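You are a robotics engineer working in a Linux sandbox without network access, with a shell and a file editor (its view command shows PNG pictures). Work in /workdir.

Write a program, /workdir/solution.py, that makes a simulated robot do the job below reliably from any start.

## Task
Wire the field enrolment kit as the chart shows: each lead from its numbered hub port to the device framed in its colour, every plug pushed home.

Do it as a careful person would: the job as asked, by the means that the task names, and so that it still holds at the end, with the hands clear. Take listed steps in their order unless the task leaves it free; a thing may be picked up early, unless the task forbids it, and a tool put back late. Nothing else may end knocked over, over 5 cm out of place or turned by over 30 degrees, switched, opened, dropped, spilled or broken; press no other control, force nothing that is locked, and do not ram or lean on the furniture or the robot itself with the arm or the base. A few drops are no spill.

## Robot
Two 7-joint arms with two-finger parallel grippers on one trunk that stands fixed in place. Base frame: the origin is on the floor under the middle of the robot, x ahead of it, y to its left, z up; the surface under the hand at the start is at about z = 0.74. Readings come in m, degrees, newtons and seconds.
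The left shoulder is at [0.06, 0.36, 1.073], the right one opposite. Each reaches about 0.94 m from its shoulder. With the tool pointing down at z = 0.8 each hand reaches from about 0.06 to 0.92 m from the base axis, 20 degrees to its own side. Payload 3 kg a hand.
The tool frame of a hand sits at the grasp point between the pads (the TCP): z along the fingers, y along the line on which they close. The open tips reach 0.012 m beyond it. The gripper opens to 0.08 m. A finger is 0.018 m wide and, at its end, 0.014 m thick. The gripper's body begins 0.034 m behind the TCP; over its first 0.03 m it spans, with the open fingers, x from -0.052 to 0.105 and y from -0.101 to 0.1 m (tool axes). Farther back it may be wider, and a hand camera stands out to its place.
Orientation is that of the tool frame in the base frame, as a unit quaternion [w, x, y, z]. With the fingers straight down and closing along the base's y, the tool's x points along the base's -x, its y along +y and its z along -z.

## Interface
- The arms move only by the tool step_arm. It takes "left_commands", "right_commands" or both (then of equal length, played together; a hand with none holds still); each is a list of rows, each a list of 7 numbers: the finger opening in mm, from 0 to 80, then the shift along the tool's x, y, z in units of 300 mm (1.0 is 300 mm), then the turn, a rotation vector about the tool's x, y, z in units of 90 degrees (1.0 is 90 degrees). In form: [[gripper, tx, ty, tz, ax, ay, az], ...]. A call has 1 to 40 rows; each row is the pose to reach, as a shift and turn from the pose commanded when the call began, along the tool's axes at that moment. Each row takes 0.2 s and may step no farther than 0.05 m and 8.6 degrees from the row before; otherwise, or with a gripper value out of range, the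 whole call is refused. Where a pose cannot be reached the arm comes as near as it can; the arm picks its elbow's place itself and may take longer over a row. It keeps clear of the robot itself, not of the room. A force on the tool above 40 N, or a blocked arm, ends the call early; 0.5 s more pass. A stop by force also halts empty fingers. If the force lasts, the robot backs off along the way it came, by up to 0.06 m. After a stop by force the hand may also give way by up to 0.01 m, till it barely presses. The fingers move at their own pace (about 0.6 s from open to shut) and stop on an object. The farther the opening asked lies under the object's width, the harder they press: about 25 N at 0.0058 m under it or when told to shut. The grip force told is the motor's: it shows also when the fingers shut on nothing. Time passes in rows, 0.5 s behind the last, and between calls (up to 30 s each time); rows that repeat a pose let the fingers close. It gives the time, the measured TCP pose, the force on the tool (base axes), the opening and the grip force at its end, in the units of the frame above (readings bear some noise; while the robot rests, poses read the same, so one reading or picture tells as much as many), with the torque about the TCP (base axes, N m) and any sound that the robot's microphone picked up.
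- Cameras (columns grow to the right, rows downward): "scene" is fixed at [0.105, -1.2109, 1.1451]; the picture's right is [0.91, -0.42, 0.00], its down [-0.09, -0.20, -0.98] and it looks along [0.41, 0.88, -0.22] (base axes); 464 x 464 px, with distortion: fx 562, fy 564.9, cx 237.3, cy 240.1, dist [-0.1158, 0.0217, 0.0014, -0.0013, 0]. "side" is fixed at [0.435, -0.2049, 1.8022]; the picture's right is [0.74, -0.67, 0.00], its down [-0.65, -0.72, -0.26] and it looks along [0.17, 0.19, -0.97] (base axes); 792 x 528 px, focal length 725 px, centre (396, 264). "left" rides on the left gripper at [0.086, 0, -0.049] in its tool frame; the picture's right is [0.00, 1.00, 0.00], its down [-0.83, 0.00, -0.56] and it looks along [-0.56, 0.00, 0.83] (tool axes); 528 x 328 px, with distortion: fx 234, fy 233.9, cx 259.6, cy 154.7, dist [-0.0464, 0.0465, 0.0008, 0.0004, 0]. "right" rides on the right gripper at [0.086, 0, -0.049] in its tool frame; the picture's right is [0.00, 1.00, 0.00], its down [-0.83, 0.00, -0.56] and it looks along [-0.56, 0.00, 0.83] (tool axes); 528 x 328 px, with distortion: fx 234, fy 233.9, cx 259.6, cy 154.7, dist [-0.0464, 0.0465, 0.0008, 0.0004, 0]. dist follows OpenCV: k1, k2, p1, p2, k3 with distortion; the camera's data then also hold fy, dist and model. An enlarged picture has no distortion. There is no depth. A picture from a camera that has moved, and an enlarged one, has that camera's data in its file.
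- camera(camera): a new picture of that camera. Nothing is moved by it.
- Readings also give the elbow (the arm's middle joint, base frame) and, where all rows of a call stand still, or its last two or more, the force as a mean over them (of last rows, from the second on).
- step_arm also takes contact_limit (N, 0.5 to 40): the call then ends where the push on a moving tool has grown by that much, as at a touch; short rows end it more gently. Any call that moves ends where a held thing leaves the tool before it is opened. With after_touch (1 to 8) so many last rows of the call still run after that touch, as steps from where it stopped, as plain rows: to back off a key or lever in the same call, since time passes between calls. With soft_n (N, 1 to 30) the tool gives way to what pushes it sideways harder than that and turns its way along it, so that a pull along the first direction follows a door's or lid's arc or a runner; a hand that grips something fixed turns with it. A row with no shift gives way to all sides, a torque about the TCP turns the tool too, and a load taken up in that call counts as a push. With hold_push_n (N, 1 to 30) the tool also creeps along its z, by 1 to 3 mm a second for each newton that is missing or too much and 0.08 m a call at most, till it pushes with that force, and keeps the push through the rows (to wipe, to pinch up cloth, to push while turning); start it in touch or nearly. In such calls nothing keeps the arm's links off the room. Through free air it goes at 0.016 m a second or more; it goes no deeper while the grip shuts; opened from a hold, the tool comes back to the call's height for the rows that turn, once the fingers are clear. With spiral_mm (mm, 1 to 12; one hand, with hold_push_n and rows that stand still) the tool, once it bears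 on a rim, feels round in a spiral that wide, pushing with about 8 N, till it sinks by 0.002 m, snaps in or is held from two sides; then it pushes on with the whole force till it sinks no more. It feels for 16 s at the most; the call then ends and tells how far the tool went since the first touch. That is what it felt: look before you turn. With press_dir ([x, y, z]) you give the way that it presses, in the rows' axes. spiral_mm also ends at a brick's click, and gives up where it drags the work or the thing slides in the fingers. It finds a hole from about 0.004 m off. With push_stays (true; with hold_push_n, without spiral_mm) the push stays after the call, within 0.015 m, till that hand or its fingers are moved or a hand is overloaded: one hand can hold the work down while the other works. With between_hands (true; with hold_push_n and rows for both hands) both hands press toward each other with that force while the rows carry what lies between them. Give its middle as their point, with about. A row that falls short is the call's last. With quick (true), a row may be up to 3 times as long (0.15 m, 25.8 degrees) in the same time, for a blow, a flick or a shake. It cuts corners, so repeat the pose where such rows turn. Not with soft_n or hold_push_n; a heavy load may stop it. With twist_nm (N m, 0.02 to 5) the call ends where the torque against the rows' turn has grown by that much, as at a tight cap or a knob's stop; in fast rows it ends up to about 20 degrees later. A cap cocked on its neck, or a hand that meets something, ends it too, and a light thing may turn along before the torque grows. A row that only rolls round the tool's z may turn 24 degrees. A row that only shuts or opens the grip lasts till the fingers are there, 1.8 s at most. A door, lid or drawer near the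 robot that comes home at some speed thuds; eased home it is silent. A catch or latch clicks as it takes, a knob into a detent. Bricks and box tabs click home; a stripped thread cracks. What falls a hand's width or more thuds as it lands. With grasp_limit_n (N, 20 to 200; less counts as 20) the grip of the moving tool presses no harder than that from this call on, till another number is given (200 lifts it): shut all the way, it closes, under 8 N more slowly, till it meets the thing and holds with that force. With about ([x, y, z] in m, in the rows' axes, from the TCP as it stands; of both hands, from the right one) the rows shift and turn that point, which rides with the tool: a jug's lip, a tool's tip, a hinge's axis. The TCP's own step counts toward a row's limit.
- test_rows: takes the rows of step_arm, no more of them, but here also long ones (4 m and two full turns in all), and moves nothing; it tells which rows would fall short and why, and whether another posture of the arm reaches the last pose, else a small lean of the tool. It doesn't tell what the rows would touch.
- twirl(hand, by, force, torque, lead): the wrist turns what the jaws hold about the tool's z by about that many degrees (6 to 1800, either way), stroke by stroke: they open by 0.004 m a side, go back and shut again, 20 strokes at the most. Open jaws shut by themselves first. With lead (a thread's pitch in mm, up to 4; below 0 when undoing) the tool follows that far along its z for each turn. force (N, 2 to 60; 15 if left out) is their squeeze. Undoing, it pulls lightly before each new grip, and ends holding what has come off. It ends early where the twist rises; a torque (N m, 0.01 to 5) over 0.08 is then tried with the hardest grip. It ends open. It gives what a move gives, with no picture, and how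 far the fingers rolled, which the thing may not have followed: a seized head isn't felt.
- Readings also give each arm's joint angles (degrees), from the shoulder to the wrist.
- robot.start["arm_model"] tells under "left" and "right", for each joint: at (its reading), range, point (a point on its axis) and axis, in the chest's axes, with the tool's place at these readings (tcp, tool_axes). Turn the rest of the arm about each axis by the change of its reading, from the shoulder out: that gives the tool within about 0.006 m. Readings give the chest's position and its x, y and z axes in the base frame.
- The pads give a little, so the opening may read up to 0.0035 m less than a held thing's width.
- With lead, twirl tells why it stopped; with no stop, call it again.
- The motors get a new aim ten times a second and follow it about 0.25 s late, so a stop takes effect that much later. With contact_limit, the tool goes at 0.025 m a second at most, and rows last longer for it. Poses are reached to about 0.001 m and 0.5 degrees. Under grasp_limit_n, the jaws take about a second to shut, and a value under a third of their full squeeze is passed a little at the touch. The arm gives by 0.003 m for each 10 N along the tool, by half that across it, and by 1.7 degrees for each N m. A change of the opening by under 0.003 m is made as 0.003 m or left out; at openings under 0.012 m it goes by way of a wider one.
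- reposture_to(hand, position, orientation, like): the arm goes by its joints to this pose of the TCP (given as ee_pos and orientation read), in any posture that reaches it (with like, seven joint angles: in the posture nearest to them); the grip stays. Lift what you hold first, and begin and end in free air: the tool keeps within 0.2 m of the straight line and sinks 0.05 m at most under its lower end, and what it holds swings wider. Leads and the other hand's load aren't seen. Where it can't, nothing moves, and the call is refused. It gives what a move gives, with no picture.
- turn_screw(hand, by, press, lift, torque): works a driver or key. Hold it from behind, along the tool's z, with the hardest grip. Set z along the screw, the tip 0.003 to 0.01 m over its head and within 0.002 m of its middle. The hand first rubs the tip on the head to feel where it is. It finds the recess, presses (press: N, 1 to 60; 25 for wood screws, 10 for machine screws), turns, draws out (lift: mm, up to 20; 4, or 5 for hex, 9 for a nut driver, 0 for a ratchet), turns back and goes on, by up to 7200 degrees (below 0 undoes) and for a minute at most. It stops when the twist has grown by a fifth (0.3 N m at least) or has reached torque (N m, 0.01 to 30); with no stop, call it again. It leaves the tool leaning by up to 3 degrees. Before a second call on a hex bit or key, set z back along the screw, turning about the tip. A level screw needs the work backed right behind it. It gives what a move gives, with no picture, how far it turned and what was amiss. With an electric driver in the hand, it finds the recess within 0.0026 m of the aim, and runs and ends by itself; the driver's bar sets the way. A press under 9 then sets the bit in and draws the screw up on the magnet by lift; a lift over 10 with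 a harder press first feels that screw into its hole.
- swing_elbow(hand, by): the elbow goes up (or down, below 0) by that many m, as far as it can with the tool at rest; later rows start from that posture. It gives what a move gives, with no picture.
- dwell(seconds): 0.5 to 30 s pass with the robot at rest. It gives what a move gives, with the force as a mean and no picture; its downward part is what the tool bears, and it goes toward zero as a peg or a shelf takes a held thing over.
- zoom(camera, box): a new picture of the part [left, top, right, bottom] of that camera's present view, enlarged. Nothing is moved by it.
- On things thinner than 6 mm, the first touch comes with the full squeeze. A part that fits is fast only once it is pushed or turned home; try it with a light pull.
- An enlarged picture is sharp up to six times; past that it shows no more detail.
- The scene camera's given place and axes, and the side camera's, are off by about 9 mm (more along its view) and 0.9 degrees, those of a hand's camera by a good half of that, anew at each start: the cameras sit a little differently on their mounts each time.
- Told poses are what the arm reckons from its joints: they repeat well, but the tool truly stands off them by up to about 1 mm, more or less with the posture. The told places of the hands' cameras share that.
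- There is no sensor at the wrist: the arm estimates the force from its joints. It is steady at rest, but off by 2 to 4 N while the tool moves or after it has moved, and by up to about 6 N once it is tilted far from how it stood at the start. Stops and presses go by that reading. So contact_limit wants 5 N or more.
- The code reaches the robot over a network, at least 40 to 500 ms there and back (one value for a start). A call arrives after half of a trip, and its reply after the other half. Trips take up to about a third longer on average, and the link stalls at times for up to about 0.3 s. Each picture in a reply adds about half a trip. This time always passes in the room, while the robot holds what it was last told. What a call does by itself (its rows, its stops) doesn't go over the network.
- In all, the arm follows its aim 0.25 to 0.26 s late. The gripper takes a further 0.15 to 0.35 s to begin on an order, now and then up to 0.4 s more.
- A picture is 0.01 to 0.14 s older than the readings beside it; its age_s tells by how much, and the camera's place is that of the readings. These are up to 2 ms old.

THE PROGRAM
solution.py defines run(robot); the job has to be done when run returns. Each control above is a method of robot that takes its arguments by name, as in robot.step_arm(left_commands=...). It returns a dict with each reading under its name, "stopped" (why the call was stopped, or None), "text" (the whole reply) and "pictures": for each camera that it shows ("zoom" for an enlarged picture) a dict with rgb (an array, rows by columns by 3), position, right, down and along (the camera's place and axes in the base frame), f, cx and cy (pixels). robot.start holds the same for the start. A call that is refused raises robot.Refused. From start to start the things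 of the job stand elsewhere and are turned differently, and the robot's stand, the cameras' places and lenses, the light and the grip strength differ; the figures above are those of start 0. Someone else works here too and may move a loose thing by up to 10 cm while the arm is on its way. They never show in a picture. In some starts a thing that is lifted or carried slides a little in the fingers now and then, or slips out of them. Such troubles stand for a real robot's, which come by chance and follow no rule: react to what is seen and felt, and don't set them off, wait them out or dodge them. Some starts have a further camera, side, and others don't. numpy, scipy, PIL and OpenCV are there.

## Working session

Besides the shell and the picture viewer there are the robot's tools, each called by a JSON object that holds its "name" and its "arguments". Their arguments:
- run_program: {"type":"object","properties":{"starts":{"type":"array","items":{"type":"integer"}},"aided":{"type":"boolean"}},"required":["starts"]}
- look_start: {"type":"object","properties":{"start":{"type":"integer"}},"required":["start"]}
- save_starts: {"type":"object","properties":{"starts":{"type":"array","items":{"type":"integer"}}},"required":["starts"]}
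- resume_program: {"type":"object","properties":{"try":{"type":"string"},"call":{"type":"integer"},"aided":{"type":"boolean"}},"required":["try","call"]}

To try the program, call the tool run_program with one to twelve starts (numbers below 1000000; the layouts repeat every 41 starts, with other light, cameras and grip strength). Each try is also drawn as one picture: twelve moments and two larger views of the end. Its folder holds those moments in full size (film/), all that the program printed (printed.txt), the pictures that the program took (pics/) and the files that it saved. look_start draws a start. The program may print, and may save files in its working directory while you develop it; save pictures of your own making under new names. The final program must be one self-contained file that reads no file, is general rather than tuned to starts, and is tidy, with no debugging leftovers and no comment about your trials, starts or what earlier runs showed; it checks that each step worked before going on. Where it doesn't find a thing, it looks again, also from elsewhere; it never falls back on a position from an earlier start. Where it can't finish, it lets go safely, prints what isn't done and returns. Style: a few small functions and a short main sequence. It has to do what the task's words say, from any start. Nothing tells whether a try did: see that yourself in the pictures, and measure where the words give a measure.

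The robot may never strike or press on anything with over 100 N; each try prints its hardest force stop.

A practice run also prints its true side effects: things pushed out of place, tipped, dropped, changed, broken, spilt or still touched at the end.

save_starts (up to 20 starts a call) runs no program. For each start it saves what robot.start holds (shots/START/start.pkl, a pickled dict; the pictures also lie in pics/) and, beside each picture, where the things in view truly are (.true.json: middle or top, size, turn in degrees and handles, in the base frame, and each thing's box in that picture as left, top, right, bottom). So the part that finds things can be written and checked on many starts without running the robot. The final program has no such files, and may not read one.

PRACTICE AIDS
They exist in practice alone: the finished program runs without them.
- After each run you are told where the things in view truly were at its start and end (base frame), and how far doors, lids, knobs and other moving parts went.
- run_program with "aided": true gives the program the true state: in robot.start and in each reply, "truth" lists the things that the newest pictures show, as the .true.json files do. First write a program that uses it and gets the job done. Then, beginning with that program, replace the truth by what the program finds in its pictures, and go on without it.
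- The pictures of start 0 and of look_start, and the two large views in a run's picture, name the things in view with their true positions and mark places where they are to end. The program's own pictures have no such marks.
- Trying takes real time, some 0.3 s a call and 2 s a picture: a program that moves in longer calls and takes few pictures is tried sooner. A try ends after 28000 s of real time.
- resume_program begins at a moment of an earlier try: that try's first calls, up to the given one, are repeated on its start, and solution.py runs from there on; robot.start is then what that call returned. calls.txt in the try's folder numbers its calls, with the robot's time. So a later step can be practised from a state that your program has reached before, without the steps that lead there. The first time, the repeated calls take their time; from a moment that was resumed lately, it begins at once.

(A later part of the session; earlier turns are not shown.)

```bash
cd /workdir && cat src/d_act.py; cat dv.py pk.py sv.py
```

```text
# ---------------------------------------------------------------- the job's state

Grasp = namedtuple("Grasp", "hand pose opening back cost")


class Job:
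    """The hands, the sockets' places, and which sockets hold their plug. A socket is (colour, "hub" or "device")."""

    def __init__(self, hands, chart, devices):
        self.hands, self.chart = hands, chart
        self.sockets = {(colour, "hub"): y for colour, y in zip(chart, PORT_Y)}
        self.sockets.update({(colour, "device"): y for colour, y in devices.items()})
        self.done = set()
        self.failures = {socket: 0 for socket in self.sockets}

    def open_sockets(self, colour):
        return [socket for socket in self.sockets if socket[0] == colour and socket not in self.done]

    def clearance(self, pose, opening):
        """The least distance (m) between a hand in this pose and the kit with its plugs."""
        span, unit = opening / 2 + 0.014, np.linspace(-1, 1, 21)
        outline = [mesh([-0.009, 0.009], span * unit, [0.012, -0.01]),
                   mesh([-0.020, 0.0, 0.020], 0.101 * unit, [-0.034, -0.05, -0.07, -0.09]),
                   mesh(-0.036 + 0.016 * unit, [-0.02, 0.0, 0.02], [-0.046, -0.06]),
                   mesh([0.06, 0.085, 0.105], [-0.03, 0.0, 0.03], [-0.04, -0.07])]
        points = pose[:3] + np.vstack([part.reshape(-1, 3) for part in outline]) @ tool_axes(*pose[3:]).T
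        blocks = [(0.0, 0.0, 0.16, HUB_HEIGHT)]
        blocks += [(0.0, y, 0.036, KINDS[colour].device) for (colour, end), y in self.sockets.items() if end != "hub"]
        blocks += [(-0.031, self.sockets[socket], 0.011, PORT_Z + 0.0065) for socket in self.done]
        return min(np.max([front - points[:, 0], np.abs(points[:, 1] - y) - half, points[:, 2] - top], 0).min()
                   for front, y, half, top in blocks)


def survey(job):
    """Map the leads from above both sides; look again from elsewhere while a loose plug is missing."""
    scene = Scene()
    first = 1 if min(job.hands, key=lambda hand: abs(hand.pose[1])).pose[1] > 0 else -1
    places = [(-0.165, 0.25 * first, 0.28), (-0.165, -0.25 * first, 0.28), (-0.14, 0.0, 0.24),
              (-0.11, 0.36, 0.2), (-0.11, -0.36, 0.2), (-0.24, 0.3, 0.24), (-0.24, -0.3, 0.24)]
    for count, place in enumerate(places):
        if count >= 2 and all(sum(plug.colour == colour for plug in scene.plugs) >= len(job.open_sockets(colour))
                              for colour in KINDS):
            break
        pose = np.array([*place, 0, -15, 0])
        hand = max(job.hands, key=lambda each: each.spare_reach(pose))
        travel(job, hand, pose, grip=80)
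        scene.add(hand.look())
    return scene


def travel(job, hand, *poses, **options):
    """Move the empty hand over the kit and the leads to the first pose and on, after the other has made way."""
    for other in job.hands:
        if other is not hand and other.side * (other.pose[1] - poses[0][1]) < 0.42:
            other.park()
    start, goal = hand.pose, np.array(poses[0])
    height = max(0.125, min(start[2], goal[2]))
    return hand.move([*start[:2], max(start[2], height)], [*goal[:2], max(goal[2], height), *goal[3:]], *poses,
                     hold=1, **options)


# ---------------------------------------------------------------- drawing plugs away from the kit

def low_edge(pitch, roll=0.0, opening=0.0):
    """Where the fingertips' lowest edge lies from the TCP: (ahead, up)."""
    cos, sin = direction(pitch)
    return 0.012 * sin - 0.009 * cos, -0.012 * cos - 0.009 * sin - (opening / 2 + 0.014) * abs(np.sin(np.radians(roll)))


def outline(plug):
    kind = KINDS[plug.colour]
    return along(plug, *np.moveaxis(mesh(np.linspace(-0.019, HALF_BODY + 0.6 * kind.tip, 14),
                                         np.linspace(-0.5, 0.5, 5) * kind.width, 0.0)[..., :2], -1, 0)).reshape(-1, 2)


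def plugs_within(scene, plug, frame, forward, sideways):
    """Whether a plug other than this one reaches into a box that is given ahead of and beside a frame."""
    for other in scene.plugs:
        if np.hypot(other.x - plug.x, other.y - plug.y) > 0.004:
            ahead, left = ((outline(other) - [frame.x, frame.y]) @ turn("z", frame.heading)[:2, :2]).T
            if ((forward[0] < ahead) & (ahead < forward[1]) & (sideways[0] < left) & (left < sideways[1])).any():
                return True
    return False


def hook_pose(x, y, height=0.0):
    ahead, up = low_edge(25)
    return np.array([x - ahead, y, height - up, 0, 25, 0])


def plan_hook(job, scene, plug, goal):
    """The best place (cost, x, y) to set the shut fingers down beyond a plug's cord, or None."""
    cord, others, options = scene.trace(plug), scene.others(plug.colour), []
    for index in range(2, len(cord) - 4, 2):
        y = cord[index, 1]
        beyond = cord[np.abs(cord[:, 1] - y) < 0.016, 0].max() + 0.002
        if abs(y - plug.y) < 0.031 or beyond < goal:
            continue
        for gap in (0.006, 0.004, 0.002, 0.0005, -0.002, 0.010, 0.014):
            x, place = beyond + gap, Plug("", beyond + gap, y, 0, 0)
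            if (x > -0.017 or job.clearance(hook_pose(x, y), 0) < 0.001
                    or plugs_within(scene, plug, place, (-0.006, 0.02), (-0.017, 0.017))):
                continue
            cords = scene.read(others, mesh(x + np.arange(-0.001, 0.006, 0.001), y + np.linspace(-0.014, 0.014, 8),
                                            0.0)[..., :2]).mean()
            swept = plugs_within(scene, plug, place, (goal - x - 0.005, 0.0), (-0.016, 0.016))
            options.append((0.004 * index + 0.15 * cords + 0.04 * swept + 15 * max(0.004 - gap, 0)
                            + 3 * max(gap - 0.006, 0), x, y))
    return min(options, default=None)


def plan_nudge(job, scene, plug):
    """A place (cost, x, y) on top of a plug that lies too near the kit to get behind its cord, or None."""
    kind, options = KINDS[plug.colour], []
    for y in plug.y + np.array([0.0, -0.01, 0.01, -0.02, 0.02]):
        for x in plug.x + kind.width / 2 - np.arange(0.002, kind.width - 0.001, 0.001):
            if job.clearance(hook_pose(x, y, kind.height), 0) > 0.001:
                options.append((0.3 + 10 * (plug.x + kind.width / 2 - x) + 0.5 * abs(y - plug.y), x, y))
                break
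    return min(options, default=None)


def hook(job, x, y, goal):
    """Set the shut fingers down at (x, y) and draw what lies before them to x = goal."""
    landing = hook_pose(x, y)
    hand = max(job.hands, key=lambda each: each.spare_reach(landing))
    travel(job, hand, landing + [0, 0, 0.05, 0, 0, 0], landing + [0, 0, 0.018, 0, 0, 0], grip=0)
    hand.move(landing, step=0.004, contact_limit=7)
    height = hand.pose[2] - landing[2]
    if height > 0.016:
        hand.shift(dx=-0.02, dz=0.05)
    elif height > 0.007:
        hand.move(hand.pose[:3] + [0, 0, -0.001], hand.pose[:3] + [-0.018, 0, -0.001], step=0.004, touching=True)
        hand.shift(dz=0.05)
    else:
        end = hook_pose(goal, y, 0.0003)
        hand.move(hook_pose(x - 0.006, y, 0.0003), end, end, end + [0.006, 0, 0.004, 0, 0, 0],
                  end + [0.006, 0, 0.05, 0, 0, 0], step=0.018)


def lanes(scene, side):
    """For the plugs on one side, the x to which each has to be drawn so that the fingers get at all of them."""
    goals = []
    for plug in sorted((plug for plug in scene.plugs if plug.y * side > 0), key=lambda each: -each.x):
        if abs(direction(plug.heading)[1]) > 0.7:
            goal = min([plug.x, -0.116] + [x - (0.02 + (KINDS[plug.colour].width + KINDS[other.colour].width) / 2)
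                                          for other, x in goals if abs(other.y - plug.y) < 0.036])
            goals.append((plug, max(goal, -0.305)))
    return goals


def rake(job, scene):
    """Draw one plug on each side, the outermost that needs it, into its lane. Returns whether anything was done."""
    acted = False
    for side in (1, -1):
        short = [(plug, goal) for plug, goal in lanes(scene, side)[::-1] if plug.x - goal > 0.004]
        plans = [(plan_hook(job, scene, plug, goal), goal) for plug, goal in short]
        plans += [(plan_nudge(job, scene, plug), goal) for plug, goal in short if plug.x > -0.05]
        for plan, goal in plans:
            if plan:
                hook(job, *plan[1:], goal - 0.004)
                acted = True
                break
    return acted


# ---------------------------------------------------------------- picking up and plugging in

def socket_pose(job, socket, grasp, gap=0.0):
    """The hand's pose with the held plug's body this far before its socket."""
    rise = grasp.pose[2] - KINDS[socket[0]].height / 2
    return np.array([-gap - HALF_BODY - grasp.back, job.sockets[socket], PORT_Z + rise, 0, grasp.pose[4], 0])


def plan_grasps(job, scene, plug, socket):
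    """The ways to take this plug for this socket, the best first."""
    kind, cords, grasps = KINDS[plug.colour], scene.others(plug.colour), []
    opening = kind.width + 0.005
    steep = socket[1] == "device" and kind.device > 0.105
    for pitch, back, cost in ((24, 0.011, 0), (24, 0.013, 0.1)) if steep else ((14, 0.006, 0), (14, 0.010, 0.1),
                                                                                (22, 0.007, 0.15)):
        forward, reach = (-back - 0.007, -back + 0.012), opening / 2 + 0.0145
        if plugs_within(scene, plug, plug, forward, (-reach, reach)):
            continue
        ahead = np.linspace(*forward, 10)[:, None]
        under = scene.read(cords, along(plug, ahead, np.linspace(-reach, reach, 31))).mean()
        over = scene.read(cords, along(plug, ahead, np.linspace(-0.3, 0.3, 5) * kind.width)).mean()
        for hand in job.hands:
            yaw = min(plug.heading + np.array([-360, 0, 360]), key=lambda angle: abs(angle + 45 * hand.side))
            for lean in (0, 4):
                roll = lean * -np.sign(direction(yaw)[1])
                height = 0.001 - low_edge(pitch, roll, opening)[1]
                pose = np.array([*along(plug, -back, 0.0), height, yaw, pitch, roll])
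                if job.clearance(pose, opening) > 0.003 and hand.spare_reach(pose) > 0:
                    grasp = Grasp(hand, pose, opening, back, 0)
                    spare = hand.spare_reach(socket_pose(job, socket, grasp))
                    grasps.append(grasp._replace(cost=cost + 2 * under + 8 * over + 0.01 * lean + (spare < 0)
                                                 - 0.3 * min(spare, hand.spare_reach(pose))))
    return sorted(grasps, key=lambda grasp: grasp.cost)


def holding(hand, colour):
    return -0.0022 < hand.reading("opening") - KINDS[colour].width < 0.0008


def pick(job, plug, socket, grasp):
    """Look again from close by and take the plug. Returns the grasp as it came out, or None."""
    hand = grasp.hand
    travel(job, hand, grasp.pose + [0, 0, 0.075, 0, 0, 0], grip=1000 * grasp.opening)
    scene = Scene((max(plug.x - 0.07, -0.4), min(plug.x + 0.07, -0.002)), (plug.y - 0.07, plug.y + 0.07))
    scene.add(hand.look())
    seen = [each for each in scene.plugs
            if each.colour == plug.colour and np.hypot(each.x - plug.x, each.y - plug.y) < 0.02]
    grasps = [each for plug in seen[:1] for each in plan_grasps(job, scene, plug, socket) if each.hand is hand]
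    if not grasps:
        return None
    grasp = grasps[0]
    hand.move(grasp.pose + [0, 0, 0.016, 0, 0, 0], hold=1)
    hand.move(grasp.pose, step=0.004, contact_limit=7)
    if hand.measured()[2] - grasp.pose[2] < 0.007:
        hand.shift(grip=0, hold=1, touching=True)
        if holding(hand, plug.colour):
            return grasp._replace(pose=hand.measured())
        hand.shift(grip=1000 * grasp.opening, hold=1)
    hand.shift(dz=0.06)
    return None


def carry(job, hand, goal):
    """Take the held plug over the other leads to a pose, coming to it from the front."""
    start = hand.pose
    for other in job.hands:
        if other is not hand and other.side * (other.pose[1] - goal[1]) < 0.42:
            other.park()
    back = [min(goal[0], -0.125), goal[1], 0.08, *goal[3:]]
    return hand.move([*start[:2], 0.04], [*(0.8 * start[:2] + 0.2 * np.array(back[:2])), 0.08], back,
                     [*goal[:2], 0.07], goal, step=0.03, hold=1)


def push_home(hand, home):
    """Push the plug, whose tip is in its socket, until it snaps in or bears on the face."""
    for force in (14, 20, 26, 32):
        if not hand.move([home[0] + force / 3500], step=0.004, hold=1, touching=True) or "snap" in hand.sounds:
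            break
    return "snap" in hand.sounds


def plug_in(job, socket, grasp):
    """Carry the held plug to its socket and push it home. Returns whether it is in."""
    hand, kind = grasp.hand, KINDS[socket[0]]
    home, rim = socket_pose(job, socket, grasp), socket_pose(job, socket, grasp, kind.tip)
    carry(job, hand, rim - [0.022, 0, 0, 0, 0, 0])
    if not holding(hand, socket[0]):
        return False
    hand.look([196, 195, 336, 282])
    hand.sounds.clear()
    hand.move(rim - [0.005, 0, 0, 0, 0, 0], hold=1)
    hand.move(home, step=0.002, contact_limit=7)
    if hand.measured()[0] < rim[0] + 0.003:
        hand.shift(hold=9, hold_push_n=18, spiral_mm=4, press_dir=tool_axes(*hand.pose[3:])[0].tolist())
        hand.pose = hand.measured()
    seated = "snap" in hand.sounds or push_home(hand, home)
    if seated:
        hand.move(hand.measured()[:1], touching=True)
        hand.shift(grip=1000 * kind.width + 6, hold=1)
        hand.move(hand.pose[:3] + [-0.004, 0, 0.02], hand.pose[:3] + [-0.02, 0, 0.06])
    else:
        hand.move([rim[0] - 0.02], step=0.01)
    return seated


def set_down(job, scene, plug, socket, grasp):
    """Lay the held plug on a free spot from which it can be taken to its socket."""
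    hand, options = grasp.hand, []
    scene.plugs = [other for other in scene.plugs if other != plug]
    heading = float(np.clip(wrap(plug.heading), -45, 45))
    for x in np.arange(-0.25, -0.11, 0.02):
        for y in np.arange(-0.45, 0.46, 0.03):
            spot = plug._replace(x=x, y=y, heading=heading)
            pose = np.array([*along(spot, -grasp.back, 0.0), grasp.pose[2], heading, grasp.pose[4], 0])
            cost = abs(y - job.sockets[socket]) + 0.8 * abs(y - plug.y) + 0.5 * abs(x - plug.x)
            if hand.spare_reach(pose) > 0 and not plugs_within(scene, spot, spot, (-0.04, 0.04), (-0.035, 0.035)):
                cords = scene.read(scene.others(plug.colour), outline(spot)).mean()
                options.append((cost + cords, tuple(pose)))
    pose = np.array(min(options)[1])
    hand.move([min(hand.pose[0], -0.06), hand.pose[1], 0.08], [*pose[:2], 0.08, *pose[3:]],
              pose + [0, 0, 0.02, 0, 0, 0], step=0.03)
    hand.move(pose, step=0.004, contact_limit=7)
    hand.shift(grip=1000 * grasp.opening + 3, hold=1)
    hand.shift(dz=0.06)

import pickle, numpy as np, cv2, glob
import solution as S
def V(f):
    d=pickle.load(open(f,'rb')); v=S.View(d[0],d[1],d[2]); v.d=d; return v
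def u8(a): return np.ascontiguousarray(np.clip(a,0,255).astype(np.uint8)[...,::-1])
def sheet(ims,cols,out='v/m.png'):
    ims=list(ims)
    H=max(i.shape[0] for i in ims); W=max(i.shape[1] for i in ims)
    ims=[np.pad(i,((0,H-i.shape[0]),(0,W-i.shape[1]),(0,0))) for i in ims]
    while len(ims)%cols: ims.append(ims[0]*0)
    cv2.imwrite(out,np.vstack([np.hstack(ims[i:i+cols]) for i in range(0,len(ims),cols)]))
def tk(v,name=None):
    "truth in kit frame"
    out=[]
    for t in v.d[5] or []:
        if 'plug' in t['name']:
            c=S.turn('z',-v.d[1][3])@(np.array(t['centre'])-v.d[1][:3]); out.append((t['name'].split()[0],c,S.wrap(t['yaw']+90-v.d[1][3]),t['tilt']))
    return out
#!/usr/bin/env python3
"""pk.py cols scale files.pkl... -> v/m.png (rotated 180)"""
import sys, cv2, numpy as np, pickle
cols,sc=int(sys.argv[1]),float(sys.argv[2])
ims=[]
for f in sys.argv[3:]:
    im=pickle.load(open(f,'rb'))[0]['rgb'][::-1,::-1,::-1]
    im=cv2.resize(im,None,fx=sc,fy=sc,interpolation=cv2.INTER_CUBIC if sc>1 else cv2.INTER_AREA)
    cv2.putText(im,f.split('start')[-1][:-4],(3,14),0,.5,(0,255,255),1)
    ims.append(im)
H=max(i.shape[0] for i in ims); W=max(i.shape[1] for i in ims)
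ims=[np.pad(i,((0,H-i.shape[0]),(0,W-i.shape[1]),(0,0))) for i in ims]
while len(ims)%cols: ims.append(ims[0]*0)
cv2.imwrite('v/m.png',np.vstack([np.hstack(ims[i:i+cols]) for i in range(0,len(ims),cols)]))
#!/usr/bin/env python3
"""sv.py run cols scale [numbers...] : rectified surveys with detections"""
import sys
from dv import *
run=glob.glob('runs/%s*'%sys.argv[1])[0]; cols=int(sys.argv[2]); sc=float(sys.argv[3])
ss=sorted(glob.glob(run+'/s[0-9]*.pkl'),key=lambda f:int(f.split('/s')[-1][:-4])); ps=sorted(glob.glob(run+'/p*_survey.pkl'))
num=lambda f:int(f.split('/')[-1][1:].split('_')[0].split('.')[0])
want=[int(a) for a in sys.argv[4:]]
ims=[]; prev=-1
r=.001/sc; xs=np.arange(.05,-.35,-r); ys=np.arange(.56,-.56,-r); P=S.mesh(xs,ys,.0055)
for f in ss:
    n=num(f); mine=[p for p in ps if prev<num(p)<=n][:2]; prev=n
    if want and n not in want: continue
    im=np.zeros(P.shape,np.float32); best=np.full(P.shape[:2],9.)
    for p in mine:
        v=V(p); t=v.sample(P); d=np.where(t.sum(2)>0,np.linalg.norm(P-v.origin,axis=-1),9); m=d<best; im[m]=t[m]; best=np.minimum(best,d)
    im=u8(im*min(1.6,150/np.median(im[...,1]))); st=pickle.load(open(f,'rb'))
    for p in st['plugs']:
        p=S.Plug(*p); a,b=S.along(p,0,0),S.along(p,.03,0)
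        q=lambda a:(int((.56-a[1])/r),int((.05-a[0])/r))
        cv2.line(im,q(a),q(b),(0,0,0),1); cv2.circle(im,q(a),2,(0,0,0),-1)
    cv2.putText(im,str(n),(3,14),0,.5,(0,255,255),1); ims.append(im)
sheet(ims,cols)
```

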